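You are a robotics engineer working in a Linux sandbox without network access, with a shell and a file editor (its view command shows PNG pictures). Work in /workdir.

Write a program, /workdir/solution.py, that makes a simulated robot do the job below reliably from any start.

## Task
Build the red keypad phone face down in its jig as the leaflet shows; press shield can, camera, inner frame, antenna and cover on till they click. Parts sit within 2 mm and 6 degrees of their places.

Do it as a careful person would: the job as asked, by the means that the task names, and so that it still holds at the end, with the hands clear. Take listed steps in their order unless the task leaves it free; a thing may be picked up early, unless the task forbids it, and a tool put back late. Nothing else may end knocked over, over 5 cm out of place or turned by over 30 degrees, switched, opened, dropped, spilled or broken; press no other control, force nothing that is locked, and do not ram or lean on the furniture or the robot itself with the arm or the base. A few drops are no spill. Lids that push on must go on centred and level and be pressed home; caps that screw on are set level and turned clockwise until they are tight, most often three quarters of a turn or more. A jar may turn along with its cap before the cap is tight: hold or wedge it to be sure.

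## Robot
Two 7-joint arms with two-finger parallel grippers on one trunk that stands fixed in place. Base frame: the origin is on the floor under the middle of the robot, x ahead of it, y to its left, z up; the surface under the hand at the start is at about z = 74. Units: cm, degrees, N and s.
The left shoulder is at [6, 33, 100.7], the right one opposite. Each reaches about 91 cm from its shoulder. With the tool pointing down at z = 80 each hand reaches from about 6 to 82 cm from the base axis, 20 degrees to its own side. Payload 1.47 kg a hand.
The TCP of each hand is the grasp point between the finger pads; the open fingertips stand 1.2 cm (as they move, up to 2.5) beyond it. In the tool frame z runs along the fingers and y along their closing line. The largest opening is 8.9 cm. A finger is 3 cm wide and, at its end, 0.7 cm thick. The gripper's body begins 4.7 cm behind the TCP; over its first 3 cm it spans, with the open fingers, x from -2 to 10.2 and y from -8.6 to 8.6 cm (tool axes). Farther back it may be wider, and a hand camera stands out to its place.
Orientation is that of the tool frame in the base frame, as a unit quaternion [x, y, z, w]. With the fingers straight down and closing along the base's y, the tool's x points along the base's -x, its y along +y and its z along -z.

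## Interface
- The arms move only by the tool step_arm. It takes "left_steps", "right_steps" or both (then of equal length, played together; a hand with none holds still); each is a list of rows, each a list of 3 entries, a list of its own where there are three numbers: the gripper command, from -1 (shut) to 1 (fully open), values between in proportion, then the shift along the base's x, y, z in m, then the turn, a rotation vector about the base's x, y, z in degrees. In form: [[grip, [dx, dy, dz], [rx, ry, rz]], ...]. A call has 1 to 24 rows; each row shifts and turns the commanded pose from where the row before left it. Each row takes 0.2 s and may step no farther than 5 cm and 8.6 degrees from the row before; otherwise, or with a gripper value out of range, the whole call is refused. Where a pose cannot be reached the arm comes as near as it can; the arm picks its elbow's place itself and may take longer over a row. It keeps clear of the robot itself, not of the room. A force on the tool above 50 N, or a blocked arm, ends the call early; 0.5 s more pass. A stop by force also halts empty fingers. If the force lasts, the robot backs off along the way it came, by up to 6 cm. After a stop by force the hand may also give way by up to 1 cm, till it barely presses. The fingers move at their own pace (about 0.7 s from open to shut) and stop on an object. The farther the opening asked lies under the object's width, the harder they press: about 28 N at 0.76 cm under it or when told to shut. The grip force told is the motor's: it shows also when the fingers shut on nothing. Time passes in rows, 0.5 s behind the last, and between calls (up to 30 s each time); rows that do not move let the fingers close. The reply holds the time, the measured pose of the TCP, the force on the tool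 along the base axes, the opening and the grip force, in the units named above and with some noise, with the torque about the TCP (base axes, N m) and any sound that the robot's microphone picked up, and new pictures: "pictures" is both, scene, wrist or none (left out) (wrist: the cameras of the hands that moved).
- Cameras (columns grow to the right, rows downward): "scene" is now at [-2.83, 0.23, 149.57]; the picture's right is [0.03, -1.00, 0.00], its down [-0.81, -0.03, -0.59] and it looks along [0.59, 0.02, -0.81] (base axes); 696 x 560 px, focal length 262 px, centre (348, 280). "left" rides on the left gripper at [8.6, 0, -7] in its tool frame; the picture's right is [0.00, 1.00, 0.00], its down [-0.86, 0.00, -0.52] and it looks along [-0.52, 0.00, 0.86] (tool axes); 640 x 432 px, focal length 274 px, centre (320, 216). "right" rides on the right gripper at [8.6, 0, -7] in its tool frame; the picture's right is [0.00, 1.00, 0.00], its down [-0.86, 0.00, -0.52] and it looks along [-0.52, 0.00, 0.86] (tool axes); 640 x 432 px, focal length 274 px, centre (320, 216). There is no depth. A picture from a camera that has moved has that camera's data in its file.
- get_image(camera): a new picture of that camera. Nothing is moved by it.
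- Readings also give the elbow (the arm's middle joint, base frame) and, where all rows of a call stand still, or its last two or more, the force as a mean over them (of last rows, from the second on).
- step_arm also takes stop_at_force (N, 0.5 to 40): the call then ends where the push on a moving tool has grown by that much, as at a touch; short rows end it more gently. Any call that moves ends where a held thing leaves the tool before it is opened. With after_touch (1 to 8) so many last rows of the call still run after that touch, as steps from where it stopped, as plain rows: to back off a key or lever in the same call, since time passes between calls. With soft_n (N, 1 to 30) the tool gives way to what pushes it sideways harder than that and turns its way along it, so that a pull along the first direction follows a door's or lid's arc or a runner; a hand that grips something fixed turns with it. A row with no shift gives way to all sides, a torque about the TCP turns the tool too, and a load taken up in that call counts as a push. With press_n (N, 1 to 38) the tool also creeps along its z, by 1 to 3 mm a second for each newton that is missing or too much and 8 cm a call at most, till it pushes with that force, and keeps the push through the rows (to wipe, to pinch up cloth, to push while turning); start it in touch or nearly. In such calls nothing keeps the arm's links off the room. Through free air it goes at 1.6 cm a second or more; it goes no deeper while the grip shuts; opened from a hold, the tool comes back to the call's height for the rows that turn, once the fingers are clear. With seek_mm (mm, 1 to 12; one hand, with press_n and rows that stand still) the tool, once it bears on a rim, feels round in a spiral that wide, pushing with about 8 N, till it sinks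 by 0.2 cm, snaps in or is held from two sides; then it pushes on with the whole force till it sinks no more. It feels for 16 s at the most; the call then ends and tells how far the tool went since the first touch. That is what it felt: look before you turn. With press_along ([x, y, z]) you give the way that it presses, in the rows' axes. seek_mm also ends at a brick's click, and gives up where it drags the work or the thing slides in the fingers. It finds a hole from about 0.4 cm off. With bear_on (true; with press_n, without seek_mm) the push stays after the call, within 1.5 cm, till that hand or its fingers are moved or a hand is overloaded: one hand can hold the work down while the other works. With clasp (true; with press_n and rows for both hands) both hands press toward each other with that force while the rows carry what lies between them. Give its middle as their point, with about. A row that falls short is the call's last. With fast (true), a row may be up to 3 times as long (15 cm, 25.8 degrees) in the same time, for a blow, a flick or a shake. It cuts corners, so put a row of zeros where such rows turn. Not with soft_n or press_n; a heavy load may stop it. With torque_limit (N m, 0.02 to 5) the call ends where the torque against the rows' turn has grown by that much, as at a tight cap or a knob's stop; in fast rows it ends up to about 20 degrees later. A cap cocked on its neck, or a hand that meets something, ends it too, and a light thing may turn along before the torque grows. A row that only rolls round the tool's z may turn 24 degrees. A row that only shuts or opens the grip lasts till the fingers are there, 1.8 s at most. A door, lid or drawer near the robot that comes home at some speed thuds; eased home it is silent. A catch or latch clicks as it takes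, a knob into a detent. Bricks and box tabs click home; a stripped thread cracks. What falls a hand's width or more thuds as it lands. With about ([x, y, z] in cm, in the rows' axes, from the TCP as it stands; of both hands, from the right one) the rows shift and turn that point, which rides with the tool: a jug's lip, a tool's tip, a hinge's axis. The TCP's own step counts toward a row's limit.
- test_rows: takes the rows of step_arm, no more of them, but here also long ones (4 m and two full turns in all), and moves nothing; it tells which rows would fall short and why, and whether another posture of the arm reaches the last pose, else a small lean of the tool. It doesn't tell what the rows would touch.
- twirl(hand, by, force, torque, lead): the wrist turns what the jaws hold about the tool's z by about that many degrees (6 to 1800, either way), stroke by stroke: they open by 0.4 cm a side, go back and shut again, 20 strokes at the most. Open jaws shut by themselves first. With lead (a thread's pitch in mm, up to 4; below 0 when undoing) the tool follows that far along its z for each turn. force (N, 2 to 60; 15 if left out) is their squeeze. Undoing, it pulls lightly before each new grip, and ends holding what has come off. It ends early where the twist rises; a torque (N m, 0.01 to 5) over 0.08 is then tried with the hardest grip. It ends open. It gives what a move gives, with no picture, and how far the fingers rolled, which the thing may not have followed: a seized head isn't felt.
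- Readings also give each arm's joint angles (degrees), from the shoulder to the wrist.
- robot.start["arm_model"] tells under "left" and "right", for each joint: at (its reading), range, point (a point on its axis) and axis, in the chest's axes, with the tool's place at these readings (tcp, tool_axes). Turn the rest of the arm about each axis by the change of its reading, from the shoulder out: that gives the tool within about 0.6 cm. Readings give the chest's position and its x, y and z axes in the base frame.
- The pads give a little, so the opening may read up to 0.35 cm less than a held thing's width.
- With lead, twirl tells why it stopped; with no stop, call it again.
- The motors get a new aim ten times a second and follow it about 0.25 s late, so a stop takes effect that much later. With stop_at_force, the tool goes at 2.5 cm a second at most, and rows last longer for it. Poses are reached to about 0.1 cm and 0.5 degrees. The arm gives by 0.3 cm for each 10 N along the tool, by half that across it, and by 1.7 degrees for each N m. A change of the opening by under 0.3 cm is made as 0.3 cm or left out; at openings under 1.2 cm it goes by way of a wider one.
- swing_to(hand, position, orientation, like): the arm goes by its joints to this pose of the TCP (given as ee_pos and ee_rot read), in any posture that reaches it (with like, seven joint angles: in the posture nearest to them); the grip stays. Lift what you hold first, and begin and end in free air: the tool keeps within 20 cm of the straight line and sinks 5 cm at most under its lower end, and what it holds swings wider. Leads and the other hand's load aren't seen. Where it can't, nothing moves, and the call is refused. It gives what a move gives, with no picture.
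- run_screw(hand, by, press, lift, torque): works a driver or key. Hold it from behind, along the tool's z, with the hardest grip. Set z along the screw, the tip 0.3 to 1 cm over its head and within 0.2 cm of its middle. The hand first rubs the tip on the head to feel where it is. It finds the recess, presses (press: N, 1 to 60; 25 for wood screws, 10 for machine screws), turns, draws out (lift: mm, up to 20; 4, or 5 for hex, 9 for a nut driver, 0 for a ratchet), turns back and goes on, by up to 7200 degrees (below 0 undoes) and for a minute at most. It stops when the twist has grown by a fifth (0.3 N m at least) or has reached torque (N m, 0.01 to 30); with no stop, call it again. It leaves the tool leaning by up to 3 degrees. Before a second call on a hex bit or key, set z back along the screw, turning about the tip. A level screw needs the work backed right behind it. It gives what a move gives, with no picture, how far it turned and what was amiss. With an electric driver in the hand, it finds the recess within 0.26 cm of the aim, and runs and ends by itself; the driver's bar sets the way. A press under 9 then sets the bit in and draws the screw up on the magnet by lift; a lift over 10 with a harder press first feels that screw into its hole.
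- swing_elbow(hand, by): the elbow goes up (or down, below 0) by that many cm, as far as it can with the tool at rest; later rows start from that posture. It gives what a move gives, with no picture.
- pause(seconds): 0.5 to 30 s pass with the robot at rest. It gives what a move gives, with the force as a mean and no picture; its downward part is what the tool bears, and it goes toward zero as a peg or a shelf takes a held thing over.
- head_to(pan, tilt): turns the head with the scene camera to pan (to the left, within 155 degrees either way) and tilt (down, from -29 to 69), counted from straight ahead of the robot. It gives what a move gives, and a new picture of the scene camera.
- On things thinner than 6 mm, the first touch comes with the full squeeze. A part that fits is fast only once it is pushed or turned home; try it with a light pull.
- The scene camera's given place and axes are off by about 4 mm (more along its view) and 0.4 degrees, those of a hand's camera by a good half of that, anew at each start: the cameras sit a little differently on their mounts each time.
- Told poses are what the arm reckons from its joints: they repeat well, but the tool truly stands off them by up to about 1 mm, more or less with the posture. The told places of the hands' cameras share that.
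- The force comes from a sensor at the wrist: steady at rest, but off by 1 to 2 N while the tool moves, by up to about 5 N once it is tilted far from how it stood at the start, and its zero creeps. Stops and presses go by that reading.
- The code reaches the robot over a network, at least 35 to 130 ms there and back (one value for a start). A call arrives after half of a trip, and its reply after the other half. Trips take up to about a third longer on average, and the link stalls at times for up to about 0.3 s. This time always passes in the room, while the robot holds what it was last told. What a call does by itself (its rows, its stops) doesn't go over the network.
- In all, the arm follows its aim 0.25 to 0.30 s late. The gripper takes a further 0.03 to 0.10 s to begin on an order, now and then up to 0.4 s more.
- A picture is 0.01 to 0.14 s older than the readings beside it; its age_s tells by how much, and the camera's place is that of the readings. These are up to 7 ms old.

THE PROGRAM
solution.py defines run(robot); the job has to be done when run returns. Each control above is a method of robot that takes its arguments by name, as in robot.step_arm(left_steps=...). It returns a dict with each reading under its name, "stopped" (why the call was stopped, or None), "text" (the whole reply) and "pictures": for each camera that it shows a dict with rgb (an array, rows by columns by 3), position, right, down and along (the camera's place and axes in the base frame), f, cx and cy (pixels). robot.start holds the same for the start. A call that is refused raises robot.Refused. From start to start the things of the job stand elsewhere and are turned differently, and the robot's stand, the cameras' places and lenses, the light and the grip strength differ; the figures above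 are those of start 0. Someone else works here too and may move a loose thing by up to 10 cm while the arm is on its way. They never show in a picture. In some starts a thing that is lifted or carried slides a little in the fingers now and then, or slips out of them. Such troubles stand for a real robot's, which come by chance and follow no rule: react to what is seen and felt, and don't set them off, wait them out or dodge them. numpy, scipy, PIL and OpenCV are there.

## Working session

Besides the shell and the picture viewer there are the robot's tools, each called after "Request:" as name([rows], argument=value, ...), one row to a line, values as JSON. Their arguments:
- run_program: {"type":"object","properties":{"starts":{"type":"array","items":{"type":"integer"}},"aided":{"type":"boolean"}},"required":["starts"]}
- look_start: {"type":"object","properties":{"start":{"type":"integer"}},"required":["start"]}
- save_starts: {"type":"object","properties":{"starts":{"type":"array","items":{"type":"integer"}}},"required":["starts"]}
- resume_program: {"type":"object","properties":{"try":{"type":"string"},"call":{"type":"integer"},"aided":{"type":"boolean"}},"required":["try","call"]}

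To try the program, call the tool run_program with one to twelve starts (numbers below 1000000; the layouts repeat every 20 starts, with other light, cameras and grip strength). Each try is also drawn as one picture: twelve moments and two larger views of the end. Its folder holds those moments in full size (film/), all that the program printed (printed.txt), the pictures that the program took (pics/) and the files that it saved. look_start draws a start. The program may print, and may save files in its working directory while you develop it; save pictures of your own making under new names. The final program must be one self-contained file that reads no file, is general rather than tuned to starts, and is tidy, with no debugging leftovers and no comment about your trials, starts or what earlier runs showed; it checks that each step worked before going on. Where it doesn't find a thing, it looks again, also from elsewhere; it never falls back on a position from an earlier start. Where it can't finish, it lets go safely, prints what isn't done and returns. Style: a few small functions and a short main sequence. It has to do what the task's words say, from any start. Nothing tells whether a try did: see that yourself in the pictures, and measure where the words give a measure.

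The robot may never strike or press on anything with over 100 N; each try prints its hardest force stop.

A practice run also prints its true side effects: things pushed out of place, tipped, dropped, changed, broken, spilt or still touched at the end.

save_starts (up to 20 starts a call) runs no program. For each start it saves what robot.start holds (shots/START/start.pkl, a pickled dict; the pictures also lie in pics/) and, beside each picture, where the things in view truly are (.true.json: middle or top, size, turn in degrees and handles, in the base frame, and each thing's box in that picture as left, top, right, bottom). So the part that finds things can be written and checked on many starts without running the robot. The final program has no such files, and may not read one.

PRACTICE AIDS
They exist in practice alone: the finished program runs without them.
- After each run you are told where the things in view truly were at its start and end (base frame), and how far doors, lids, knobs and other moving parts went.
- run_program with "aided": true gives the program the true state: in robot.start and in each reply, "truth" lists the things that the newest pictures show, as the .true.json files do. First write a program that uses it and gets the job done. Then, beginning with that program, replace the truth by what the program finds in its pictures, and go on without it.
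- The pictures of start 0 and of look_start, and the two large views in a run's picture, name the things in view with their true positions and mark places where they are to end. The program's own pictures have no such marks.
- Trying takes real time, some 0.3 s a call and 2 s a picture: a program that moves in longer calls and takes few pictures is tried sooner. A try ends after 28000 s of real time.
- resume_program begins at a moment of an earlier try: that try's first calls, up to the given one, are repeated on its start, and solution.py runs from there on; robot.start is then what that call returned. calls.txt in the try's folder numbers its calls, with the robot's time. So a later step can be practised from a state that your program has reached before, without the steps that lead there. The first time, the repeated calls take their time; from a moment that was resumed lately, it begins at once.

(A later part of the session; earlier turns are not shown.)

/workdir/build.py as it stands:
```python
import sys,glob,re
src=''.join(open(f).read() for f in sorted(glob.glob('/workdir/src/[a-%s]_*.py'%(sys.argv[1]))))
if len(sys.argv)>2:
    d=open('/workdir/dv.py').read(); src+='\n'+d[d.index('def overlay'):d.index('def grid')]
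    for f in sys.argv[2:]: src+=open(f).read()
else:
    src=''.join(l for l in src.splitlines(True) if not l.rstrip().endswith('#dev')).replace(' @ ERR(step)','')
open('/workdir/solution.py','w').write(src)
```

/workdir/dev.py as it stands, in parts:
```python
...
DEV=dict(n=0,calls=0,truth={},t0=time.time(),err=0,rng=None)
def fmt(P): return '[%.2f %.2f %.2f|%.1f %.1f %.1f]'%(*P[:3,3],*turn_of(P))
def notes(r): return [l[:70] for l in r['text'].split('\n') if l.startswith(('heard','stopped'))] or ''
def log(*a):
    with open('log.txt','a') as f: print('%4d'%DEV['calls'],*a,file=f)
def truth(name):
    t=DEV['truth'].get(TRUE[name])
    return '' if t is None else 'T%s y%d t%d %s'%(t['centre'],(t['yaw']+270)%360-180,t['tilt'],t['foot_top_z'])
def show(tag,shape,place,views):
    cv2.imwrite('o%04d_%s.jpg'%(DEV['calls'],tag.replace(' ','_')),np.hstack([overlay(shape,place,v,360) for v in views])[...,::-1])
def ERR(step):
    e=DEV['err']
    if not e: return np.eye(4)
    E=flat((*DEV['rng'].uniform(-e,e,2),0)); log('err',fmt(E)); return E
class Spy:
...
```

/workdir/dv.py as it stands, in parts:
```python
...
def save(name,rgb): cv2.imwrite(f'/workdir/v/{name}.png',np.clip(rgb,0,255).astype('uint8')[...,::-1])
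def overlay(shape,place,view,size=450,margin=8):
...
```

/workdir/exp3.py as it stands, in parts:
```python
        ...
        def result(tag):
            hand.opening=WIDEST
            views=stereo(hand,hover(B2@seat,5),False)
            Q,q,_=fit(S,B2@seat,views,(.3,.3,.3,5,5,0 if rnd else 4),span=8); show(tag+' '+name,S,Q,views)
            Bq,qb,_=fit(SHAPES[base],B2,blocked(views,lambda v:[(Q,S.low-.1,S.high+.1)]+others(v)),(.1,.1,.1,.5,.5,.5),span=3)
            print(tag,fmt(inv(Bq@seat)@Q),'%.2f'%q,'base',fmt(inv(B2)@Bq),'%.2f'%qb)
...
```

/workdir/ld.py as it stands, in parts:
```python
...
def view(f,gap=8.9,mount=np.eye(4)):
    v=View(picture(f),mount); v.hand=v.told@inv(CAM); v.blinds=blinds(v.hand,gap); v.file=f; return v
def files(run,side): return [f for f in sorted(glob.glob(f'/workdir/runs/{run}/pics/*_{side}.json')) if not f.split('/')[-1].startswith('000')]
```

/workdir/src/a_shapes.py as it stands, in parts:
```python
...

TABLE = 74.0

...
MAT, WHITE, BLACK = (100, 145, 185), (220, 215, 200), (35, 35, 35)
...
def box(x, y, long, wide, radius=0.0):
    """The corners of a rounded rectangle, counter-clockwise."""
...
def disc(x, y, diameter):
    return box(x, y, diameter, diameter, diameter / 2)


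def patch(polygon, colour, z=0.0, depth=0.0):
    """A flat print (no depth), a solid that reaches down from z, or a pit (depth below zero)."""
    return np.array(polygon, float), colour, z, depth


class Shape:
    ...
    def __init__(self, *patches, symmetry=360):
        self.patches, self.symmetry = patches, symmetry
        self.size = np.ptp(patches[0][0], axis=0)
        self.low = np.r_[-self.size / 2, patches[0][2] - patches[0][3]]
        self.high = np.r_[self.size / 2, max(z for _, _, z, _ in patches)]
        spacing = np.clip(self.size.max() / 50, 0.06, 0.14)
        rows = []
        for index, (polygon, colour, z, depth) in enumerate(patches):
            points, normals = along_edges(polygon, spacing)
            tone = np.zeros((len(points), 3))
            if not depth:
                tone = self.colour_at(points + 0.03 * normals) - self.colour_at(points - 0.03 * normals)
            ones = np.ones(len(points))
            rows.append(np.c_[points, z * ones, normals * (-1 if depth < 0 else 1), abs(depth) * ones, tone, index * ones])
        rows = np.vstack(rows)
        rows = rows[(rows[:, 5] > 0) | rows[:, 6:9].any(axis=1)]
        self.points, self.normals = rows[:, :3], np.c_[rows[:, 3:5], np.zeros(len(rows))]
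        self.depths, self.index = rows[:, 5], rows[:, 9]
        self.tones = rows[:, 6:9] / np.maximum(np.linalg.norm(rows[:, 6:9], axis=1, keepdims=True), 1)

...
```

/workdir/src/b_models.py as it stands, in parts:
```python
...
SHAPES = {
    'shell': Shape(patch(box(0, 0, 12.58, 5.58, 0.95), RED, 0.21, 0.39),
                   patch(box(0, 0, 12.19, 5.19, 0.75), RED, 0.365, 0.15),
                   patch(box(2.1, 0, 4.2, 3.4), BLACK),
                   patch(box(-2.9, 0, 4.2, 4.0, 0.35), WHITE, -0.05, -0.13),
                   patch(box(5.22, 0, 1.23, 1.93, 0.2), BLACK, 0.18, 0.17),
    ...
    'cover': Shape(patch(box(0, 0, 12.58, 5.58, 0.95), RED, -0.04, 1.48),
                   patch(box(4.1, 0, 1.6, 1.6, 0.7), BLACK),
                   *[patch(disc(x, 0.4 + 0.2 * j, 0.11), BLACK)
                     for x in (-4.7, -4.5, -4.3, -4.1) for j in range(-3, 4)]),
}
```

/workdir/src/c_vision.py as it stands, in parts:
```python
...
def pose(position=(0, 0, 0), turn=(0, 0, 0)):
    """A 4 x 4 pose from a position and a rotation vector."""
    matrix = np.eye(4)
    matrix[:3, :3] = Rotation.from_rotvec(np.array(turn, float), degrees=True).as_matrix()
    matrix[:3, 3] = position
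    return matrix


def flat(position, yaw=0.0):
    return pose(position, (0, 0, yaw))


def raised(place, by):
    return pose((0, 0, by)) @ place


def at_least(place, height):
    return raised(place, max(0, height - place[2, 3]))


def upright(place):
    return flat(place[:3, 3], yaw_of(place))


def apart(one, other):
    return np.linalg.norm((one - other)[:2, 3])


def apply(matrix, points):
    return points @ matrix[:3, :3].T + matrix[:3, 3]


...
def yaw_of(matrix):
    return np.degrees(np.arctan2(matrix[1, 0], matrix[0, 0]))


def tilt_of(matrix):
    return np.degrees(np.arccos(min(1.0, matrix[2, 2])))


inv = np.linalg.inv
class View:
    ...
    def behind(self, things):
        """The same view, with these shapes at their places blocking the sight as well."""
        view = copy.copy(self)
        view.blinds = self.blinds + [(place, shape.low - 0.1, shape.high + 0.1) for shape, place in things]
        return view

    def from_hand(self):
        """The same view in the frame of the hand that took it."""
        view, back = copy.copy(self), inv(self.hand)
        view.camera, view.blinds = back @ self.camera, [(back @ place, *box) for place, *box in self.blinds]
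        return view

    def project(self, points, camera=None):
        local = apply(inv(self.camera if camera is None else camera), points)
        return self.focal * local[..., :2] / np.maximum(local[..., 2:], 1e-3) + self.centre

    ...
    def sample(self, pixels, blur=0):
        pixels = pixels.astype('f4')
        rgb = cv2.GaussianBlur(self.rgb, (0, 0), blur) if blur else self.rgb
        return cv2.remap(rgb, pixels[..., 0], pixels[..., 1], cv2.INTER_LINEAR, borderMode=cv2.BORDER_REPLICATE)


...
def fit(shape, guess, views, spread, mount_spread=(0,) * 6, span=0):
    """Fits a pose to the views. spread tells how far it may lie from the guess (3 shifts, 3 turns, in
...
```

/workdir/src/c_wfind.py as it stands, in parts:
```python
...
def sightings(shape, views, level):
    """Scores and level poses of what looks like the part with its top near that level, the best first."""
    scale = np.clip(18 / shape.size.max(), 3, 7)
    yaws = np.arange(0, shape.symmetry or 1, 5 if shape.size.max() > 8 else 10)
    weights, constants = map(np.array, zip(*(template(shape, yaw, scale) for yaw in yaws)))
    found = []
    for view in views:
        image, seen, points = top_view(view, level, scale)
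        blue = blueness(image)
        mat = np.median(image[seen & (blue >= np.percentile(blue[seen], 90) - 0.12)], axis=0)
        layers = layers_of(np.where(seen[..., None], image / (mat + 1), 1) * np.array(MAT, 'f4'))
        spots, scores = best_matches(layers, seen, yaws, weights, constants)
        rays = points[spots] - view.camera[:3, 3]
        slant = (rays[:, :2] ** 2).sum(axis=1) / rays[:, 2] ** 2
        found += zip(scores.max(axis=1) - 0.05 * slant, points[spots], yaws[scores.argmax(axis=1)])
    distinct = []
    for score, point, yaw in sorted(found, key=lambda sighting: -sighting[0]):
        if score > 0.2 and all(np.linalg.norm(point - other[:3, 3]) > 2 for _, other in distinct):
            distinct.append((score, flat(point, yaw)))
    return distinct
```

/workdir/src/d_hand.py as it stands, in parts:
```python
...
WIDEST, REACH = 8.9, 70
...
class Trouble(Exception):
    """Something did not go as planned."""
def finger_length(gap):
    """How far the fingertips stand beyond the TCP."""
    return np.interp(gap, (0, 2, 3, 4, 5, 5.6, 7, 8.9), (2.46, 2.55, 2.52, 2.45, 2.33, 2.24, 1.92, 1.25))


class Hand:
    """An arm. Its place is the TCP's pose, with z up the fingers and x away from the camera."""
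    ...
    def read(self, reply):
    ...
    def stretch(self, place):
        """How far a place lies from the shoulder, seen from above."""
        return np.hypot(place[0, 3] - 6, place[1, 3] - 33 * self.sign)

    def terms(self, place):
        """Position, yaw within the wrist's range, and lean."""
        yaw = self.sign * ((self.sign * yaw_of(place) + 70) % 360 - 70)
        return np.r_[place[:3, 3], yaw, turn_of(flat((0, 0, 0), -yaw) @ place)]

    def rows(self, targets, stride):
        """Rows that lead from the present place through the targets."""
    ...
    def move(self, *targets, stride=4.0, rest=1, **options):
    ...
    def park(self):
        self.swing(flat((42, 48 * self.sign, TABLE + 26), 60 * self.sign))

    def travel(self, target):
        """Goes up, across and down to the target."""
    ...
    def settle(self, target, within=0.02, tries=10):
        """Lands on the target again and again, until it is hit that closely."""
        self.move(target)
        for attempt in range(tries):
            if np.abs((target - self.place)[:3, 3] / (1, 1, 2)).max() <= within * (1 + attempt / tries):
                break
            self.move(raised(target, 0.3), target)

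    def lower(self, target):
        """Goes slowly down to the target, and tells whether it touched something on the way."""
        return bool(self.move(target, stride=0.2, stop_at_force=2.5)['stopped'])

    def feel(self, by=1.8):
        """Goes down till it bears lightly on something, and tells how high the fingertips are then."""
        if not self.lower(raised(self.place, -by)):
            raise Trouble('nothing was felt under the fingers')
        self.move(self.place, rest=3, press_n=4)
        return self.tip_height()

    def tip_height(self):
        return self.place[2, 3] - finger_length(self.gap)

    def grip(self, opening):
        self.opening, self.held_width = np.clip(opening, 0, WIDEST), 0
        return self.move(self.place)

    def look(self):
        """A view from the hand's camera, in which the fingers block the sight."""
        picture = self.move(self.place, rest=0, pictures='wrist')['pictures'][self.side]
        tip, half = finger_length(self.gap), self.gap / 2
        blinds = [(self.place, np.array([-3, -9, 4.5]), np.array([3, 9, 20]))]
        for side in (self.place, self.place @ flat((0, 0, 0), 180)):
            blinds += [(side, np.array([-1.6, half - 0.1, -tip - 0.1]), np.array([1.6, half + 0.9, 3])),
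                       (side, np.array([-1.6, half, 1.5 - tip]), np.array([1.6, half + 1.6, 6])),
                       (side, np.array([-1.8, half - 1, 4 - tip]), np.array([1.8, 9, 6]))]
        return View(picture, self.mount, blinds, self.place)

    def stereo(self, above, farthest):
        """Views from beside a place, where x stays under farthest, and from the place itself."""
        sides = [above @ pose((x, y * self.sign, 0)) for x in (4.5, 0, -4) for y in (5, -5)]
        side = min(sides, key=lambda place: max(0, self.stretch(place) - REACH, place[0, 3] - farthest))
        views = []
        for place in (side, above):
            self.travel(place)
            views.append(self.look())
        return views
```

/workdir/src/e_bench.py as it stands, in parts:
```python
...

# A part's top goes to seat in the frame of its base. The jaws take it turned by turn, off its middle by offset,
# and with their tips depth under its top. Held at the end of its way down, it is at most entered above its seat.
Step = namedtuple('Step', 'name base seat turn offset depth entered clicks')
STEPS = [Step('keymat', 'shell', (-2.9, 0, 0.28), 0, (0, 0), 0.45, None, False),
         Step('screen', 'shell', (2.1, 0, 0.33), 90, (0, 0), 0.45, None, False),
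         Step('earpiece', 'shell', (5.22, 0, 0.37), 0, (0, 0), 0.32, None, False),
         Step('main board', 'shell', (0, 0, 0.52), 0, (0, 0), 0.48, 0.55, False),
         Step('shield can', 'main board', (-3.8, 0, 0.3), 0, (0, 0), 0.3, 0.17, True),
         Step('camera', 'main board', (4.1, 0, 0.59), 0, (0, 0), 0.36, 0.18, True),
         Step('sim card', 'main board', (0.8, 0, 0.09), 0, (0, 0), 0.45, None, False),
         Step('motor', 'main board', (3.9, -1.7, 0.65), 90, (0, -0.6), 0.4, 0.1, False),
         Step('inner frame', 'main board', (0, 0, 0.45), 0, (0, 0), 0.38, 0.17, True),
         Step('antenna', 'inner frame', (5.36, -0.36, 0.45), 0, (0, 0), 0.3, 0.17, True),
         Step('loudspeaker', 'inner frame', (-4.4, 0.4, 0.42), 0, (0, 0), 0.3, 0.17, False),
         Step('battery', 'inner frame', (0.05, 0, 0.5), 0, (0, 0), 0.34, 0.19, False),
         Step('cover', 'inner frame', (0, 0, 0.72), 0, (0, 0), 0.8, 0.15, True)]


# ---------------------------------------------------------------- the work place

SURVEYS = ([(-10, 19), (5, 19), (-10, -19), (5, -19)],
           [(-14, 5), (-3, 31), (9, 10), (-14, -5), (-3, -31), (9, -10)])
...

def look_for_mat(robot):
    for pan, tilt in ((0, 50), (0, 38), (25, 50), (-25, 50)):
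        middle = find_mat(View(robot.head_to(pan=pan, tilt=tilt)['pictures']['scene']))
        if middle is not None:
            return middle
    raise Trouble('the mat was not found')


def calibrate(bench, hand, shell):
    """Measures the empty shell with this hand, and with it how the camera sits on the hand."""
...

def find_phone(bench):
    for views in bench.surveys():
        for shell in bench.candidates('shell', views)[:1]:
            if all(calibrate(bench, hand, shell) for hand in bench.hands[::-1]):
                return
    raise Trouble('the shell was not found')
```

```bash
cd /workdir && cp -r src src_old014 && python - <<'E'
import re
def sub(f,a,b):
    s=open('src/'+f).read(); assert s.count(a)==1,(f,a,s.count(a)); open('src/'+f,'w').write(s.replace(a,b))
sub('b_models.py','''                   patch(box(4.1, 0, 1.6, 1.6, 0.7), BLACK),
                   *[patch(disc(x, 0.4 + 0.2 * j, 0.11), BLACK)
                     for x in (-4.7, -4.5, -4.3, -4.1) for j in range(-3, 4)]),
''','''                   patch(box(4.1, 0, 1.6, 1.6, 0.7), BLACK)),
''')
sub('a_shapes.py','''        spacing = np.clip''','''        self.crest = max(z for polygon, _, z, _ in patches if (polygon.min(0) * polygon.max(0) < 0).all())
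        spacing = np.clip''')
open('src/c_wfind.py','a').write('''

def shadow(shape, place, eye, middle, scale, half):
    """The outline of a part as it falls on the level plane through middle, seen from the eye."""
    image = np.zeros((2 * half + 1, 2 * half + 1), 'f4')
    for polygon, _, z, depth in shape.patches:
        rays = apply(place, np.vstack([np.insert(polygon, 2, level, axis=1) for level in (z, z - depth)])) - eye
        points = (eye + rays * (middle[2] - eye[2]) / rays[:, 2:] - middle)[:, :2] * scale + half
        cv2.fillConvexPoly(image, cv2.convexHull(np.round(16 * points).astype('i4')), 1, shift=4)
    return image


def resting_poses(shape, middle):
    """The ways in which a small block may lie at middle: on the table or the mat, on any face or leaning."""
    corners = np.vstack([np.insert(polygon, 2, level, axis=1)
                         for polygon, _, z, depth in shape.patches for level in (z, z - depth)])
    for tilt, spin in ((0, 0), (30, 0), (30, 45), (50, 0), (50, 45), (90, 0), (117, 0), (180, 0)):
        for yaw in range(0, 360 if tilt % 180 else 90, 12):
            place = flat(middle, yaw) @ pose(turn=(0, tilt, 0)) @ flat((0, 0, 0), spin) @ pose((0, 0, 0.2))
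            for level in (TABLE, MAT_TOP)[:1 if 0 < tilt < 90 else 2]:
                yield raised(place, level - apply(place, corners)[:, 2].min())


def fit_dark_block(shape, rough, views, scale=20, half=30, span=24):
    """The resting pose near rough whose outline covers the dark pixels best, and how well (1 at most)."""
    middle, steps = np.r_[rough[:2, 3], TABLE + 0.8], np.arange(-half - span, half + span + 1) / scale
    points = middle + np.stack(np.meshgrid(steps, steps, [0]), axis=-1)[:, :, 0]
    greys = [view.sample(view.project(points)).mean(axis=2) for view in views]
    darks = [np.clip((0.62 - grey / np.median(grey)) / 0.15, -1, 1) for grey in greys]
    results = []
    for place in resting_poses(shape, middle):
        shadows = [shadow(shape, place, view.camera[:3, 3], middle, scale, half) for view in views]
        _, score, _, at = cv2.minMaxLoc(sum(cv2.matchTemplate(*pair, cv2.TM_CCORR) for pair in zip(darks, shadows)))
        results.append((score, pose((*(np.array(at) - span) / scale, 0)) @ place, score / np.sum(shadows)))
    log('   lies', [(int(r[0]), int(tilt_of(r[1])), int(np.degrees(np.arctan2(r[1][1, 2], r[1][0, 2])))) for r in sorted(results, key=lambda r: -r[0])[:6]])  #dev
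    return max(results, key=lambda result: result[0])[1:]
''')
sub('a_shapes.py','TABLE = 74.0','TABLE, MAT_TOP = 74.0, 74.6')
sub('c_vision.py','np.arccos(min(1.0, matrix[2, 2]))','np.arccos(np.clip(matrix[2, 2], -1, 1))')
sub('d_hand.py','''    def terms(self, place):''','''    def strain(self, place):
        """How far the wrist has to turn for a place: very much, where it would meet its stop."""
        yaw = self.sign * self.terms(place)[3]
        inward = np.degrees(np.arctan2(33 - self.sign * place[1, 3], place[0, 3] - 6))
        return abs(yaw) + 1000 * (yaw < min(-inward - 10, -15))

    def terms(self, place):''')
sub('d_hand.py','''    def look(self):''','''    def let_go(self, slack=0.6):
        """Sets down what it still holds, and rises."""
        if self.held_width:
            self.held_width = 0
            self.lower(raised(self.place, -7))
        self.grip(self.gap + slack)
        self.move(raised(self.place, 1.5), stride=0.7)

    def look(self):''')
s=open('src/e_bench.py').read()
a=s.index("# A part's top goes"); b=s.index("# ---------------------------------------------------------------- the work place")
s=s[:a]+'''# A part's top goes to seat in the frame of its base. The jaws take it turned by turn, off its middle by offset,
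# and with their tips depth under its top.
Step = namedtuple('Step', 'name base seat turn offset depth clicks')
STEPS = [Step('keymat', 'shell', (-2.9, 0, 0.27), 0, (0, 0), 0.45, False),
         Step('screen', 'shell', (2.1, 0, 0.32), 90, (0, 0), 0.45, False),
         Step('earpiece', 'shell', (5.22, 0, 0.39), 0, (0, 0), 0.42, False),
         Step('main board', 'shell', (0, 0, 0.52), 0, (0, 0), 0.48, False),
         Step('shield can', 'main board', (-3.8, 0, 0.3), 0, (0, 0), 0.42, True),
         Step('camera', 'main board', (4.1, 0, 0.59), 0, (0, 0), 0.44, True),
         Step('sim card', 'main board', (0.8, 0, 0.07), 0, (0, 0), 0.45, False),
         Step('motor', 'main board', (3.9, -1.7, 0.61), 90, (0, -0.6), 0.45, False),
         Step('inner frame', 'main board', (0, 0, 0.49), 0, (0, 0), 0.42, True),
         Step('antenna', 'inner frame', (5.36, -0.36, 0.46), 0, (0, 0), 0.45, True),
         Step('loudspeaker', 'inner frame', (-4.4, 0.4, 0.45), 0, (0, 0), 0.42, False),
         Step('battery', 'inner frame', (0.05, 0, 0.51), 0, (0, 0), 0.42, False),
         Step('cover', 'inner frame', (0, 0, 0.69), 0, (0, 0), 0.8, True)]


'''+s[b:]
a=s.index("SURVEYS = "); b=s.index("def look_for_mat")
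s=s[:a]+'''MAT_MIDDLE, MAT_SIZE, FREE_SPOT = np.array([-4, 0]), np.array([32, 68]), (-13, 0, 0)    # in the phone's frame
SURVEYS = ([(-10, 19), (5, 19), (-10, -19), (5, -19)],
           [(-14, 5), (-3, 31), (9, 10), (-14, -5), (-3, -31), (9, -10)])


class Bench:
    """The two hands, the mat, where the parts lay at first, and where those in the phone now sit."""

    def __init__(self, robot, hands):
        self.hands, self.active = hands, None
        self.mat = look_for_mat(robot)
        self.first_places, self.seats = {}, {'shell': np.eye(4)}
        self.first_views = self.survey(SURVEYS[0])
        for name in sorted(SHAPES, key=lambda name: name == 'camera'):
            for place in self.candidates(name, self.first_views)[:1]:
                self.first_places[name] = place

    def use(self, hand):
        """Gets the other hand out of the way."""
        if self.active not in (None, hand):
            self.active.park()
        self.active = hand
        return hand

    def hand_for(self, *places):
        return self.use(min(self.hands, key=lambda hand: max(hand.stretch(place) for place in places)))

    def seat_of(self, step):
        return self.active.phone @ self.seats[step.base] @ flat(step.seat)

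    def survey(self, spots):
        views = []
        for x, y in spots:
            hand = self.use(self.hands[y < 0])
            hand.opening = WIDEST
            hand.travel(flat((min(self.mat[0] + x, 62), self.mat[1] + y, TABLE + 19)))
            views.append(hand.look())
        return views

    def candidates(self, name, views):
        """Where the views may show the part, leaving out other parts and their black stands."""
        def taken(place):
            return any((np.abs(inv(other) @ place)[:2, 3] < SHAPES[other_name].size / 2 + 0.3).all()
                       for other_name, other in self.first_places.items()
                       if other_name != name and (other_name not in self.seats or name == 'camera'))

        return [place for place in sightings(SHAPES[name], views, TABLE + 1.0 - SHAPES[name].low[2])
                if not taken(place)]

    def guesses(self, name, views):
        """Places to look at for a part: from these views, then from new ones, then from elsewhere."""
        yield from self.candidates(name, views)[:2]
        for spots in SURVEYS:
            yield from self.candidates(name, self.survey(spots))[:2]

    def stereo(self, above):
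        return self.active.stereo(above, farthest=self.mat[0] + 14)


'''+s[b:]
s=s[:s.index('def find_phone')]+'''def find_phone(bench):
    for shell in bench.guesses('shell', bench.first_views):
        if all(calibrate(bench, hand, shell) for hand in bench.hands[::-1]):
            return
    raise Trouble('the shell was not found')
'''
open('src/e_bench.py','w').write(s)
sub('c_wfind.py','''        if score > 0.2 and all(np.linalg.norm(point - other[:3, 3]) > 2 for _, other in distinct):
            distinct.append((score, flat(point, yaw)))''','''        if score > 0.25 and all(np.linalg.norm(point - other[:3, 3]) > 2 for other in distinct):
            distinct.append(flat(point, yaw))''')
sub('c_wfind.py','"""Scores and level poses of','"""Level poses of')
sub('d_hand.py','''        views = []
        for place in (side, above):''','''        views = []
        if not self.held_width:
            self.opening = WIDEST
        for place in (side, above):''')
E
cat > src/f_steps.py <<'E'


# ---------------------------------------------------------------- picking a part up


def width_of(step):
    return SHAPES[step.name].size[0 if step.turn else 1]


def grasp_for(bench, step, part):
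    """One of the part's poses that look the same and the hand's pose in its frame: those that suit the wrist."""
    hand, seat = bench.active, bench.seat_of(step)
    height = finger_length(width_of(step)) - step.depth
    ways = [(part @ flat((0, 0, 0), turn), flat((*step.offset, height), step.turn + flip))
            for turn in range(0, 360, SHAPES[step.name].symmetry or 10) for flip in (0, 180)]
    return min(ways, key=lambda way: 1.1 * hand.strain(way[0] @ way[1]) + hand.strain(seat @ way[1]))


def squeeze(hand, narrowest, widest):
    """Shuts the jaws on a thing of a width between these, and lifts it."""
    hand.grip(narrowest - 0.8)
    log('gap', hand.gap, narrowest)  #dev
    if not narrowest - 0.3 < hand.gap < widest + 0.3:
        raise Trouble('the fingers missed it')
    hand.held_width = narrowest
    hand.move(raised(hand.place, 1.5), stride=0.8)


def pick(bench, step, part):
    """Takes the part, after letting it find its middle between the jaws. Returns its pose in the hand."""
    hand, width = bench.active, width_of(step)
    part, grasp = grasp_for(bench, step, part)
    hand.opening = width + 0.7
    hand.travel(raised(part @ grasp, 1.5))
    if hand.lower(part @ grasp):
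        log('   TOUCHED', fmt(inv(part @ grasp) @ hand.place))  #dev
        hand.settle(at_least(part @ grasp, hand.place[2, 3] + 0.08), within=0.03, tries=3)
    else:
        hand.settle(part @ grasp, within=0.03, tries=5)
    held = inv(hand.place) @ part
    for opening in (0.1, -0.8, 0.35):
        hand.grip(width + opening)
    squeeze(hand, width, width)
    return held


def way_off_mat(phone, place):
    """How far a place lies beyond the mat's nearest edge, and the yaw that points out over that edge."""
    at = (inv(phone) @ place)[:2, 3] - MAT_MIDDLE
    axis = np.argmax(np.abs(at) - MAT_SIZE / 2)
    return abs(at[axis]) - MAT_SIZE[axis] / 2, yaw_of(phone) + 90 * axis + 180 * (at[axis] < 0)


def is_handy(bench, camera):
    """Whether the camera stands upright on the mat, with room for the hand in front of the leaflet."""
    return tilt_of(camera) < 10 and camera[2, 3] > MAT_TOP + 0.3 and camera[0, 3] < bench.mat[0] + 14.5


def stand_up(bench, camera):
    """Takes a camera that is not handy by a corner of the fingers, and sets it down at a free spot on the mat,
    leaning the hand if it has to be tipped back onto its base. Returns that spot."""
    hand, middle = bench.active, flat(apply(camera, np.array([0, 0, -0.15])))
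    yaw = np.degrees(np.arctan2(camera[1, 2], camera[0, 2]))
    by_leaflet = camera[0, 3] > bench.mat[0] + 12
    if tilt_of(camera) % 180 < 10 or by_leaflet:
        yaw = way_off_mat(hand.phone, camera)[1]
    grasp = middle @ flat((0, 0, finger_length(1.2) - 0.3), yaw + 180) @ pose((-0.9, 0, 0))
    lean = 55 * (tilt_of(camera) > 60 and not by_leaflet)
    if not lean:
        grasp = min(grasp, grasp @ flat((0, 0, 0), 180), key=hand.strain)
    hand.opening = 2.6
    hand.travel(raised(grasp, 2))
    if hand.lower(grasp):
        hand.move(raised(hand.place, 0.08))
    held = inv(hand.place) @ middle
    squeeze(hand, 0.9, 1.7)
    spot = flat((*(hand.phone @ flat(FREE_SPOT))[:2, 3], MAT_TOP + 0.6))
    turn = flat((0, 0, 0), 90 * hand.sign * bool(lean)) @ pose(turn=(0, lean, 0))
    hand.travel(pose(spot[:3, 3] + (0, 0, 1.5) - apply(turn, held[:3, 3])) @ turn)
    log('   lean', lean, fmt(hand.place))  #dev
    hand.let_go(slack=1.2)
    return spot


def fit_loose(shape, start, views):
    """The pose of a loose part at whatever height and either way round, and the share of edges that agree."""
    tilt, yaw = 4 * (shape.size.max() > 8), 5 * bool(shape.symmetry)

    def best(starts, span):
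        return max((fit(shape, start, views, (0.5, 0.5, 0.5, tilt, tilt, yaw), span=span)[:2] for start in starts),
                   key=lambda result: result[1])

    place = best([raised(start, z) for z in (-0.4, 0.3)], 10)[0]
    return best([place @ flat((0, 0, 0), turn) for turn in (0, 180)[:1 + (shape.symmetry == 360)]], 2)


def measure(bench, step, rough):
    """Looks closely at a loose part, and follows it if it has been moved. Returns its pose or None."""
    shape = SHAPES[step.name]
    for _ in range(5):
        bench.hand_for(rough, bench.seat_of(step))
        above = raised(np.matmul(*grasp_for(bench, step, rough)), 3)
        views = bench.stereo(flat(above[:3, 3]) if step.name == 'camera' else above)
        near = [place for place in bench.candidates(step.name, views) if apart(place, rough) < 14]
        start = next((place for place in near if apart(place, rough) < 2), rough)
        if step.name == 'camera':
            start, share = fit_dark_block(shape, start, views)
            log('block', fmt(start), 'tilt %d' % tilt_of(start), '%.2f' % share, truth(step.name)); show('block', shape, start, views)  #dev
            if share > 0.6 and not is_handy(bench, start):
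                rough = stand_up(bench, start)
                continue
        part, share = fit_loose(shape, start, views)
        log('found', bench.active.side, fmt(part), '%.2f' % share, truth(step.name)); show('found ' + step.name, shape, part, views)  #dev
        if share > 0.55:
            return part
        if not near or apart(near[0], rough) < 2:
            break
        log('   MOVED', fmt(rough), fmt(near[0]))  #dev
        rough = near[0]
    return None


def find(bench, step, views):
    for rough in bench.guesses(step.name, views):
        part = measure(bench, step, rough)
        if part is not None:
            return part
    raise Trouble('it was not found')


# ---------------------------------------------------------------- putting it in


def measure_base(bench, step, views):
    """Measures what the part goes onto again, if the views show enough of it."""
    hand, names = bench.active, list(bench.seats)
    above = [(SHAPES[name], hand.phone @ bench.seats[name]) for name in names[names.index(step.base) + 1:]]
    views = [view.behind(above) for view in views]
    base, share, _ = fit(SHAPES[step.base], hand.phone @ bench.seats[step.base], views, (0.2, 0.2, 0, 0, 0, 1), span=4)
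    log('  base', fmt(inv(hand.phone @ bench.seats[step.base]) @ base), '%.2f' % share)  #dev
    if share < 0.6: show('base ' + step.name, SHAPES[step.base], base, views)  #dev
    if share > 0.55:
        hand.phone = base @ inv(bench.seats[step.base])


def aim(bench, step, held):
    """Measures part and seat in the same pictures. Returns the hand's pose that brings them together."""
    shape = SHAPES[step.name]
    views = bench.stereo(raised(bench.seat_of(step) @ inv(held), 2.6))
    tilt = 2 if shape.size.max() > 4 else 0.7
    seen, share, _ = fit(shape, held, [view.from_hand() for view in views],
                         (0.2, 0.1, 0.015, tilt, tilt, 1 * bool(shape.symmetry)), span=6)
    log('held', fmt(inv(held) @ seen), '%.2f' % share); show('held ' + step.name, shape, seen, [view.from_hand() for view in views])  #dev
    if share > 0.45:
        held = seen
    measure_base(bench, step, [view.behind([(shape, view.hand @ held)]) for view in views])
    return bench.seat_of(step) @ ERR(step) @ inv(held)


def play_of(step):
    """How high a part may stand when it lies in its seat, before it has been pressed."""
    return 0.18 if step.clicks else 0.06


def put(hand, step, target):
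    """Lowers the part till it or the fingers touch, and lets go."""
    hand.settle(raised(target, 1.1))
    hand.held_width = 0
    hand.feel()
    height = hand.place[2, 3] - target[2, 3]
    log('down', '%.2f' % height, (hand.place - target)[:2, 3])  #dev
    if height > play_of(step):
        hand.settle(raised(target, height + 0.06))
    else:
        hand.move(raised(hand.place, 0.03))
    hand.let_go(slack=0.4)


def inspect(bench, step):
    """The part's pose in the frame of its seat."""
    shape = SHAPES[step.name]
    views = bench.stereo(raised(bench.seat_of(step), 5))
    spread = (0.3, 0.3, 0.15, 4, 4, 4 * bool(shape.symmetry))
    part, share, _ = fit(shape, raised(bench.seat_of(step), 0.05), views, spread, span=8)
    show('seat ' + step.name, shape, part, views)  #dev
    if step.name not in ('inner frame', 'cover'):
        measure_base(bench, step, [view.behind([(shape, part)]) for view in views])
    log('LOOK', fmt(inv(bench.seat_of(step)) @ part), '%.2f' % share, truth(step.name))  #dev
    if share < 0.45:
        raise Trouble('it was not seen in its place')
    return inv(bench.seat_of(step)) @ part


def touch_top(bench, step, off):
    """Sets the shut fingertips on the part, and tells how far it stands above its seat."""
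    hand, seat, crest = bench.active, bench.seat_of(step), SHAPES[step.name].crest
    hand.opening = 0
    top = raised(flat((seat @ off)[:3, 3]), crest + finger_length(0))
    hand.move(raised(top, 2.5), raised(top, 0.6), rest=2)
    return hand.feel() - crest - seat[2, 3]


def dip_of(step, off):
    """By how much the part's far ends stand higher than its near ends."""
    return off[2, :2] * SHAPES[step.name].size


def stroke(bench, step, off):
    """Draws the part with the fingertips towards its seat, and farther towards where it dips in."""
    hand, dip = bench.active, dip_of(step, off)
    way = -(off[:2, 3] + 0.5 * dip)
    way = way * (1 + (0.2 if np.linalg.norm(dip) > 0.1 else 0.15) / np.linalg.norm(way))
    hand.move(pose((*way, 0)) @ hand.place @ flat((0, 0, 0), -yaw_of(off)), stride=0.05, rest=2, press_n=4)
    log('STROKE', way, '%.2f' % (hand.tip_height() - SHAPES[step.name].crest - bench.seat_of(step)[2, 3]))  #dev


def press_home(hand):
    """Presses harder and harder, and tells whether the part was heard to click."""
    for force in (20, 28, 35):
        reply = hand.move(hand.place, rest=6, press_n=force)
        log('press', force, '%.2f' % hand.tip_height(), notes(reply))  #dev
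        if 'snap' in reply['text']:
            return True
    return False
E
cat > src/g_main.py <<'E'


def seat(bench, step):
    """Strokes the part until it looks and feels seated, and presses it on if it has to click."""
    hand = bench.active
    for strokes in range(8):
        off = inspect(bench, step)
        height = touch_top(bench, step, off)
        log('FEEL %.2f' % height)  #dev
        if height < -0.15:
            raise Trouble('it was not felt in its place')
        looks_level = np.linalg.norm(dip_of(step, off)) < 0.14 and off[2, 3] < 0.15
        done = height < play_of(step) + 0.01 * strokes and (step.clicks or looks_level or strokes > 2)
        if done and step.clicks:
            done = press_home(hand) or (strokes > 0 and height < 0.05)
        elif not done:
            stroke(bench, step, off)
        hand.move(raised(hand.place, 1.5), stride=0.7)
        if done:
            return
    raise Trouble('it did not go into its seat')


def lies_at_seat(bench, step, part):
    off = inv(bench.seat_of(step)) @ grasp_for(bench, step, part)[0]
    return np.linalg.norm(off[:2, 3]) < 0.4 and abs(yaw_of(off)) < 8


def install(bench, step):
    """Fetches a part and seats it. After a mishap it looks for the part again, first under the hand."""
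    views = bench.first_views
    for attempt in range(4):
        part = find(bench, step, views)
        try:
            if attempt > 1 or not lies_at_seat(bench, step, part):
                put(bench.active, step, aim(bench, step, pick(bench, step, part)))
            seat(bench, step)
            bench.seats[step.name] = bench.seats[step.base] @ flat(step.seat)
            return
        except Trouble as trouble:
            print(f'{step.name}: {trouble}')
            log('TROUBLE', trouble)  #dev
            bench.active.let_go()
            views = bench.stereo(flat((*bench.active.place[:2, 3], TABLE + 9)))
    raise Trouble('it could not be put in')


def run(robot):
    robot = Spy(robot)  #dev
    hands, to_do = (Hand(robot, 'left'), Hand(robot, 'right')), list(STEPS)
    try:
        for hand in hands:
            hand.park()
        bench = Bench(robot, hands)
        find_phone(bench)
        while to_do:
            log('=====', to_do[0].name, round(time.time() - DEV['t0']))  #dev
            install(bench, to_do[0])
            to_do.pop(0)
        print('The phone is built.')
    except (Trouble, robot.Refused) as trouble:
        print(f'Stopped at the {to_do[0].name}: {trouble}. Not put in:', ', '.join(step.name for step in to_do))
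    for hand in hands:
        hand.let_go()
        hand.park()
E
cat > exp7.py <<'E'

def run(robot):
    robot=Spy(robot); hands=(Hand(robot,'left'),Hand(robot,'right'))
    for hand in hands: hand.park()
    bench=Bench(robot,hands); log('first',fmt(bench.first_places['camera']) if 'camera' in bench.first_places else None,bench.mat)
    find_phone(bench)
    step=STEPS[5]._replace(base='shell')
    for views in (bench.first_views,):
        try:
            part=find(bench,step,views); hand=bench.active
            log('FINAL',fmt(part),truth('camera'))
        except Trouble as t: log('TROUBLE',t)
    hand=bench.active
    spot=flat((*(hand.phone@flat(FREE_SPOT))[:2,3],78.5))
    for yaw in (0,45,90,135,180):
        T=spot@flat((0,0,0),yaw*hand.sign)@pose(turn=(0,55,0)); rows=hand.rows([T],20)
        try: log('test',yaw,robot.test_rows(**{hand.side+'_steps':rows[:24]})['text'][:200].replace('\n',' '))
        except Exception as e: log('test',yaw,e)
E
python build.py g dev.py exp7.py && python -c "import solution" && echo ok
```

```text
ok
```

```bash
cd /workdir && python - <<'E'
def sub(f,a,b):
    s=open('src/'+f).read(); assert s.count(a)==1,(f,a,s.count(a)); open('src/'+f,'w').write(s.replace(a,b))
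sub('c_wfind.py','(180, 0)):','(178, 0)):')
sub('c_wfind.py','360 if tilt % 180 else 90','360 if 0 < tilt < 170 else 90')
sub('f_steps.py','tilt_of(camera) % 180 < 10','tilt_of(camera) < 10')
sub('c_vision.py','''def upright(place):
    return flat(place[:3, 3], yaw_of(place))


''','')
E
python build.py g dev.py exp7.py && export OPENBLAS_NUM_THREADS=1 && cat > t8.py <<'E'
exec(open('ld.py').read())
import time
def log(*a): print(*a)
vs=[view(f) for f in files('014_start38','right') if f.split('/')[-1][:3] in ('329','331','333','335')]
print([ (f.split('/')[-1][:3],view(f).hand[:3,3].round(1)) for f in files('014_start38','right') if 310<int(f.split('/')[-1][:3])<345])
E
python t8.py; grep -n "camera\|MOVED" runs/014_start38/log.txt | head
```

```text
[('325', array([45. , -6.2, 81.1])), ('328', array([40.3, -1.1, 81.2])), ('338', array([ 43.4, -21.5,  80.7])), ('340', array([ 39.8, -15.8,  80.7])), ('342', array([ 45.1, -25.1,  80.7]))]
83: 295 ===== camera 832
84: 299    MOVED [39.78 -15.73 75.57|0.0 0.0 -10.0] [41.45 -19.35 75.57|0.0 0.0 80.0]
85: 303    MOVED [41.45 -19.35 75.57|0.0 0.0 -10.0] [39.33 -15.79 75.57|0.0 0.0 80.0]
```

```bash
cd /workdir && export OPENBLAS_NUM_THREADS=1 && cat > t8.py <<'E'
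exec(open('ld.py').read())
import time
def log(*a): print(*a)
F=files('014_start38','right'); g=lambda *n:[view(f) for f in F if int(f.split('/')[-1][:3]) in n]
print([ (f.split('/')[-1][:3],view(f).hand[:3,3].round(1)) for f in F if 335<int(f.split('/')[-1][:3])<360])
ims=[]
for vs in (g(338,340),g(346,348)):
    if len(vs)<2: continue
    t0=time.time(); P,q=fit_dark_block(SHAPES['camera'],flat((39.5,-15.5,75)),vs); print(fmt(P),q,time.time()-t0)
    ims.append(np.hstack([overlay(SHAPES['camera'],P,v,360) for v in vs]))
save('a',np.vstack(ims))
E
python t8.py
```

```text
[('338', array([ 43.4, -21.5,  80.7])), ('340', array([ 39.8, -15.8,  80.7])), ('342', array([ 45.1, -25.1,  80.7])), ('345', array([ 41.5, -19.4,  80.7])), ('347', array([ 43. , -21.5,  80.7])), ('349', array([ 39.4, -15.9,  80.7]))]
   lies [(1073, 0, 0), (1049, 0, 0), (1021, 0, 0), (1011, 177, 72), (1010, 177, 84), (1007, 29, -48)]
[ 39.85 -15.6   75.17] turn [ 0.  0. 84.] 0.6550006 0.5924375057220459
```

View /workdir/v/a.png

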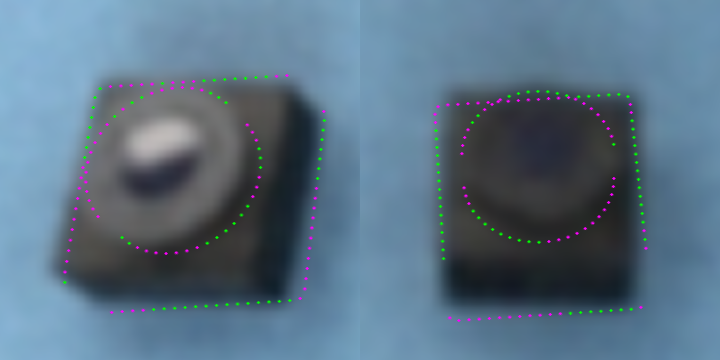

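Request:
run_program(starts=[20,27,28,34,36], aided=true)

```text
start 20: the program ran to its end; ended at 130 s after 69 calls; force stops 0; side effects: none; picture: runs/015_start20/film.png
truly, at the start (base frame, cm): gold earpiece middle [52.0, -24.5, 75.5], turned -90.0 degrees; small screen middle [41.0, 12.5, 75.5], turned -90.0 degrees; white keymat middle [43.0, -16.5, 75.5], turned -90.0 degrees; green main board middle [54.5, 12.5, 75.5], turned -90.0 degrees; blue vibration motor middle [59.0, -24.5, 75.6], turned -90.0 degrees; yellow sim card middle [44.5, -25.0, 75.3], turned -90.0 degrees; round loudspeaker middle [52.0, -16.5, 75.5], turned -90.0 degrees; white battery pack middle [41.0, 4.0, 75.5], turned -90.0 degrees; shield can middle [59.0, -16.5, 75.2], turned -90.0 degrees; square camera middle [66.5, -22.1, 74.8], turned 137.0 degrees; grey inner frame middle [54.5, 4.0, 75.0], turned -90.0 degrees; orange antenna middle [59.0, -32.0, 75.5], turned -90.0 degrees; red battery cover middle [49.9, 25.2, 75.4], turned 81.0 degrees; red face shell middle [54.0, -6.0, 75.9], turned -90.0 degrees; blue job board middle [50.0, -6.0, 75.9], turned -90.0 degrees; keypad phone leaflet middle [79.3, -5.4, 87.3], turned -91.0 degrees
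truly, at the end (base frame, cm): gold earpiece middle [52.0, -24.5, 75.5], turned -90.0 degrees; small screen middle [41.0, 12.5, 75.5], turned -90.0 degrees; white keymat middle [43.0, -16.5, 75.5], turned -90.0 degrees; green main board middle [54.5, 12.5, 75.5], turned -90.0 degrees; yellow sim card middle [44.5, -25.0, 75.3], turned -90.0 degrees; white battery pack middle [41.0, 4.0, 75.5], turned -90.0 degrees; shield can middle [59.0, -16.5, 75.2], turned -90.0 degrees; square camera middle [40.7, -6.1, 75.0], turned 139.0 degrees; grey inner frame middle [54.5, 4.0, 75.0], turned -90.0 degrees; orange antenna middle [59.0, -32.0, 75.5], turned -90.0 degrees; red battery cover middle [49.9, 25.2, 75.4], turned 81.0 degrees; blue job board middle [50.0, -6.0, 75.9], turned -90.0 degrees; red face shell middle [54.0, -6.0, 75.9], turned -90.0 degrees; white usb lead middle [58.7, 55.3, 74.2]; white wide usb plug middle [56.6, 64.8, 74.4], turned 0.0 degrees; white small usb plug middle [60.8, 64.7, 74.4], turned 0.0 degrees

start 27: the program ran to its end; ended at 159 s after 81 calls; force stops 0; side effects: none; picture: runs/015_start27/film.png
truly, at the start (base frame, cm): gold earpiece middle [42.0, -14.5, 75.5], turned -90.0 degrees; small screen middle [31.0, 22.5, 75.5], turned -90.0 degrees; white keymat middle [33.0, -6.5, 75.5], turned -90.0 degrees; green main board middle [44.5, 22.5, 75.5], turned -90.0 degrees; blue vibration motor middle [49.0, -14.5, 75.6], turned -90.0 degrees; yellow sim card middle [34.5, -15.0, 75.3], turned -90.0 degrees; round loudspeaker middle [42.0, -6.5, 75.5], turned -90.0 degrees; white battery pack middle [31.0, 14.0, 75.5], turned -90.0 degrees; shield can middle [49.0, -6.5, 75.2], turned -90.0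 degrees; square camera middle [23.1, -6.4, 74.6], turned -15.0 degrees; grey inner frame middle [48.3, 13.7, 75.0], turned -103.0 degrees; orange antenna middle [49.0, -22.0, 75.5], turned -90.0 degrees; red battery cover middle [44.6, 34.1, 75.4], turned 69.0 degrees; keypad phone leaflet middle [70.7, 1.6, 87.3], turned -98.0 degrees; red face shell middle [44.0, 4.0, 75.9], turned -90.0 degrees; blue job board middle [40.0, 4.0, 75.9], turned -90.0 degrees
truly, at the end (base frame, cm): gold earpiece middle [42.0, -14.5, 75.5], turned -90.0 degrees; small screen middle [31.0, 22.5, 75.5], turned -90.0 degrees; white keymat middle [33.0, -6.5, 75.5], turned -90.0 degrees; green main board middle [44.5, 22.5, 75.5], turned -90.0 degrees; yellow sim card middle [34.5, -15.0, 75.3], turned -90.0 degrees; round loudspeaker middle [42.0, -6.5, 75.5], turned -90.0 degrees; white battery pack middle [31.0, 14.0, 75.5], turned -90.0 degrees; shield can middle [49.0, -6.5, 75.2], turned -90.0 degrees; square camera middle [31.0, 4.4, 75.0], turned -89.0 degrees; grey inner frame middle [48.3, 13.7, 75.0], turned -103.0 degrees; orange antenna middle [49.0, -22.0, 75.5], turned -90.0 degrees; red battery cover middle [44.6, 34.1, 75.4], turned 69.0 degrees; blue job board middle [40.0, 4.0, 75.9], turned -90.0 degrees; red face shell middle [44.0, 4.0, 75.9], turned -90.0 degrees; keypad phone leaflet middle [70.7, 1.6, 87.3], turned -98.0 degrees

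start 28: the program ran to its end; ended at 149 s after 82 calls; force stops 0; side effects: none; picture: runs/015_start28/film.png
truly, at the start (base frame, cm): gold earpiece middle [47.0, -24.5, 75.5], turned -90.0 degrees; small screen middle [36.0, 12.5, 75.5], turned -90.0 degrees; white keymat middle [38.0, -16.5, 75.5], turned -90.0 degrees; green main board middle [49.5, 12.5, 75.5], turned -90.0 degrees; blue vibration motor middle [54.0, -24.5, 75.6], turned -90.0 degrees; yellow sim card middle [39.5, -25.0, 75.3], turned -90.0 degrees; round loudspeaker middle [47.0, -16.5, 75.5], turned -90.0 degrees; white battery pack middle [36.0, 4.0, 75.5], turned -90.0 degrees; shield can middle [54.0, -16.5, 75.2], turned -90.0 degrees; grey inner frame middle [49.5, 4.0, 75.0], turned -90.0 degrees; orange antenna middle [54.0, -32.0, 75.5], turned -90.0 degrees; red battery cover middle [54.0, 21.0, 75.4], turned 99.0 degrees; red face shell middle [49.0, -6.0, 75.9], turned -90.0 degrees; blue job board middle [45.0, -6.0, 75.9], turned -90.0 degrees; keypad phone leaflet middle [76.1, 3.5, 87.3], turned -94.0 degrees
truly, at the end (base frame, cm): gold earpiece middle [47.0, -24.5, 75.5], turned -90.0 degrees; small screen middle [36.0, 12.5, 75.5], turned -90.0 degrees; white keymat middle [38.0, -16.5, 75.5], turned -90.0 degrees; green main board middle [49.5, 12.5, 75.5], turned -90.0 degrees; yellow sim card middle [39.5, -25.0, 75.3], turned -90.0 degrees; white battery pack middle [36.0, 4.0, 75.5], turned -90.0 degrees; shield can middle [54.0, -16.5, 75.2], turned -90.0 degrees; square camera middle [36.0, -7.3, 75.0], turned -89.0 degrees; grey inner frame middle [49.5, 4.0, 75.0], turned -90.0 degrees; orange antenna middle [54.0, -32.0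, 75.5], turned -90.0 degrees; red battery cover middle [54.0, 21.0, 75.4], turned 99.0 degrees; blue job board middle [45.0, -6.0, 75.9], turned -90.0 degrees; red face shell middle [49.0, -6.0, 75.9], turned -90.0 degrees; white usb lead middle [53.7, 55.3, 74.2]; white wide usb plug middle [51.6, 64.8, 74.4], turned 0.0 degrees; white small usb plug middle [55.8, 64.7, 74.4], turned 0.0 degrees

start 34: the program ran to its end; ended at 153 s after 81 calls; force stops 0; side effects: none; picture: runs/015_start34/film.png
truly, at the start (base frame, cm): gold earpiece middle [42.0, -24.5, 75.5], turned -90.0 degrees; small screen middle [31.0, 12.5, 75.5], turned -90.0 degrees; white keymat middle [33.0, -16.5, 75.5], turned -90.0 degrees; green main board middle [44.5, 12.5, 75.5], turned -90.0 degrees; blue vibration motor middle [49.0, -24.5, 75.6], turned -90.0 degrees; yellow sim card middle [34.5, -25.0, 75.3], turned -90.0 degrees; round loudspeaker middle [42.0, -16.5, 75.5], turned -90.0 degrees; white battery pack middle [31.0, 4.0, 75.5], turned -90.0 degrees; shield can middle [49.0, -16.5, 75.2], turned -90.0 degrees; square camera middle [22.9, -7.9, 74.6], turned 152.0 degrees; grey inner frame middle [44.5, 4.0, 75.0], turned -90.0 degrees; orange antenna middle [49.0, -32.0, 75.5], turned -90.0 degrees; red battery cover middle [46.9, 22.1, 75.4], turned -77.0 degrees; red face shell middle [44.0, -6.0, 75.9], turned -90.0 degrees; blue job board middle [40.0, -6.0, 75.9], turned -90.0 degrees; keypad phone leaflet middle [69.1, 2.0, 87.3], turned -86.0 degrees
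truly, at the end (base frame, cm): gold earpiece middle [42.0, -24.5, 75.5], turned -90.0 degrees; small screen middle [31.0, 12.5, 75.5], turned -90.0 degrees; white keymat middle [33.0, -16.5, 75.5], turned -90.0 degrees; green main board middle [44.5, 12.5, 75.5], turned -90.0 degrees; yellow sim card middle [34.5, -25.0, 75.3], turned -90.0 degrees; white battery pack middle [31.0, 4.0, 75.5], turned -90.0 degrees; shield can middle [49.0, -16.5, 75.2], turned -90.0 degrees; square camera middle [31.1, -6.3, 75.0], turned -90.0 degrees; grey inner frame middle [44.5, 4.0, 75.0], turned -90.0 degrees; orange antenna middle [49.0, -32.0, 75.5], turned -90.0 degrees; red battery cover middle [46.9, 22.1, 75.4], turned -77.0 degrees; blue job board middle [40.0, -6.0, 75.9], turned -90.0 degrees; red face shell middle [44.0, -6.0, 75.9], turned -90.0 degrees; white usb lead middle [48.7, 55.3, 74.2]; white wide usb plug middle [46.6, 64.8, 74.4], turned 0.0 degrees; white small usb plug middle [50.8, 64.7, 74.4], turned 0.0 degrees

start 36: the program ran to its end; ended at 135 s after 70 calls; force stops 0; side effects: none; picture: runs/015_start36/film.png
truly, at the start (base frame, cm): gold earpiece middle [42.0, -9.5, 75.5], turned -90.0 degrees; small screen middle [31.0, 27.5, 75.5], turned -90.0 degrees; white keymat middle [33.0, -1.5, 75.5], turned -90.0 degrees; green main board middle [44.5, 27.5, 75.5], turned -90.0 degrees; blue vibration motor middle [49.0, -9.5, 75.6], turned -90.0 degrees; yellow sim card middle [34.5, -10.0, 75.3], turned -90.0 degrees; round loudspeaker middle [42.0, -1.5, 75.5], turned -90.0 degrees; white battery pack middle [31.0, 19.0, 75.5], turned -90.0 degrees; shield can middle [49.0, -1.5, 75.2], turned -90.0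 degrees; square camera middle [57.3, -21.4, 74.4], turned -177.0 degrees; grey inner frame middle [44.5, 19.0, 75.0], turned -90.0 degrees; orange antenna middle [49.0, -17.0, 75.5], turned -90.0 degrees; red battery cover middle [40.7, 38.0, 75.4], turned -117.0 degrees; keypad phone leaflet middle [69.9, 1.3, 87.3], turned -93.0 degrees; red face shell middle [44.0, 9.0, 75.9], turned -90.0 degrees; blue job board middle [40.0, 9.0, 75.9], turned -90.0 degrees
truly, at the end (base frame, cm): gold earpiece middle [42.0, -9.5, 75.5], turned -90.0 degrees; small screen middle [31.0, 27.5, 75.5], turned -90.0 degrees; white keymat middle [33.0, -1.5, 75.5], turned -90.0 degrees; green main board middle [44.5, 27.5, 75.5], turned -90.0 degrees; yellow sim card middle [34.5, -10.0, 75.3], turned -90.0 degrees; round loudspeaker middle [42.0, -1.5, 75.5], turned -90.0 degrees; white battery pack middle [31.0, 19.0, 75.5], turned -90.0 degrees; shield can middle [49.0, -1.5, 75.2], turned -90.0 degrees; square camera middle [31.4, 9.1, 75.0], turned -180.0 degrees; grey inner frame middle [44.5, 19.0, 75.0], turned -90.0 degrees; orange antenna middle [49.0, -17.0, 75.5], turned -90.0 degrees; red battery cover middle [40.7, 38.0, 75.4], turned -117.0 degrees; blue job board middle [40.0, 9.0, 75.9], turned -90.0 degrees; red face shell middle [44.0, 9.0, 75.9], turned -90.0 degrees; keypad phone leaflet middle [69.9, 1.3, 87.3], turned -93.0 degrees
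```

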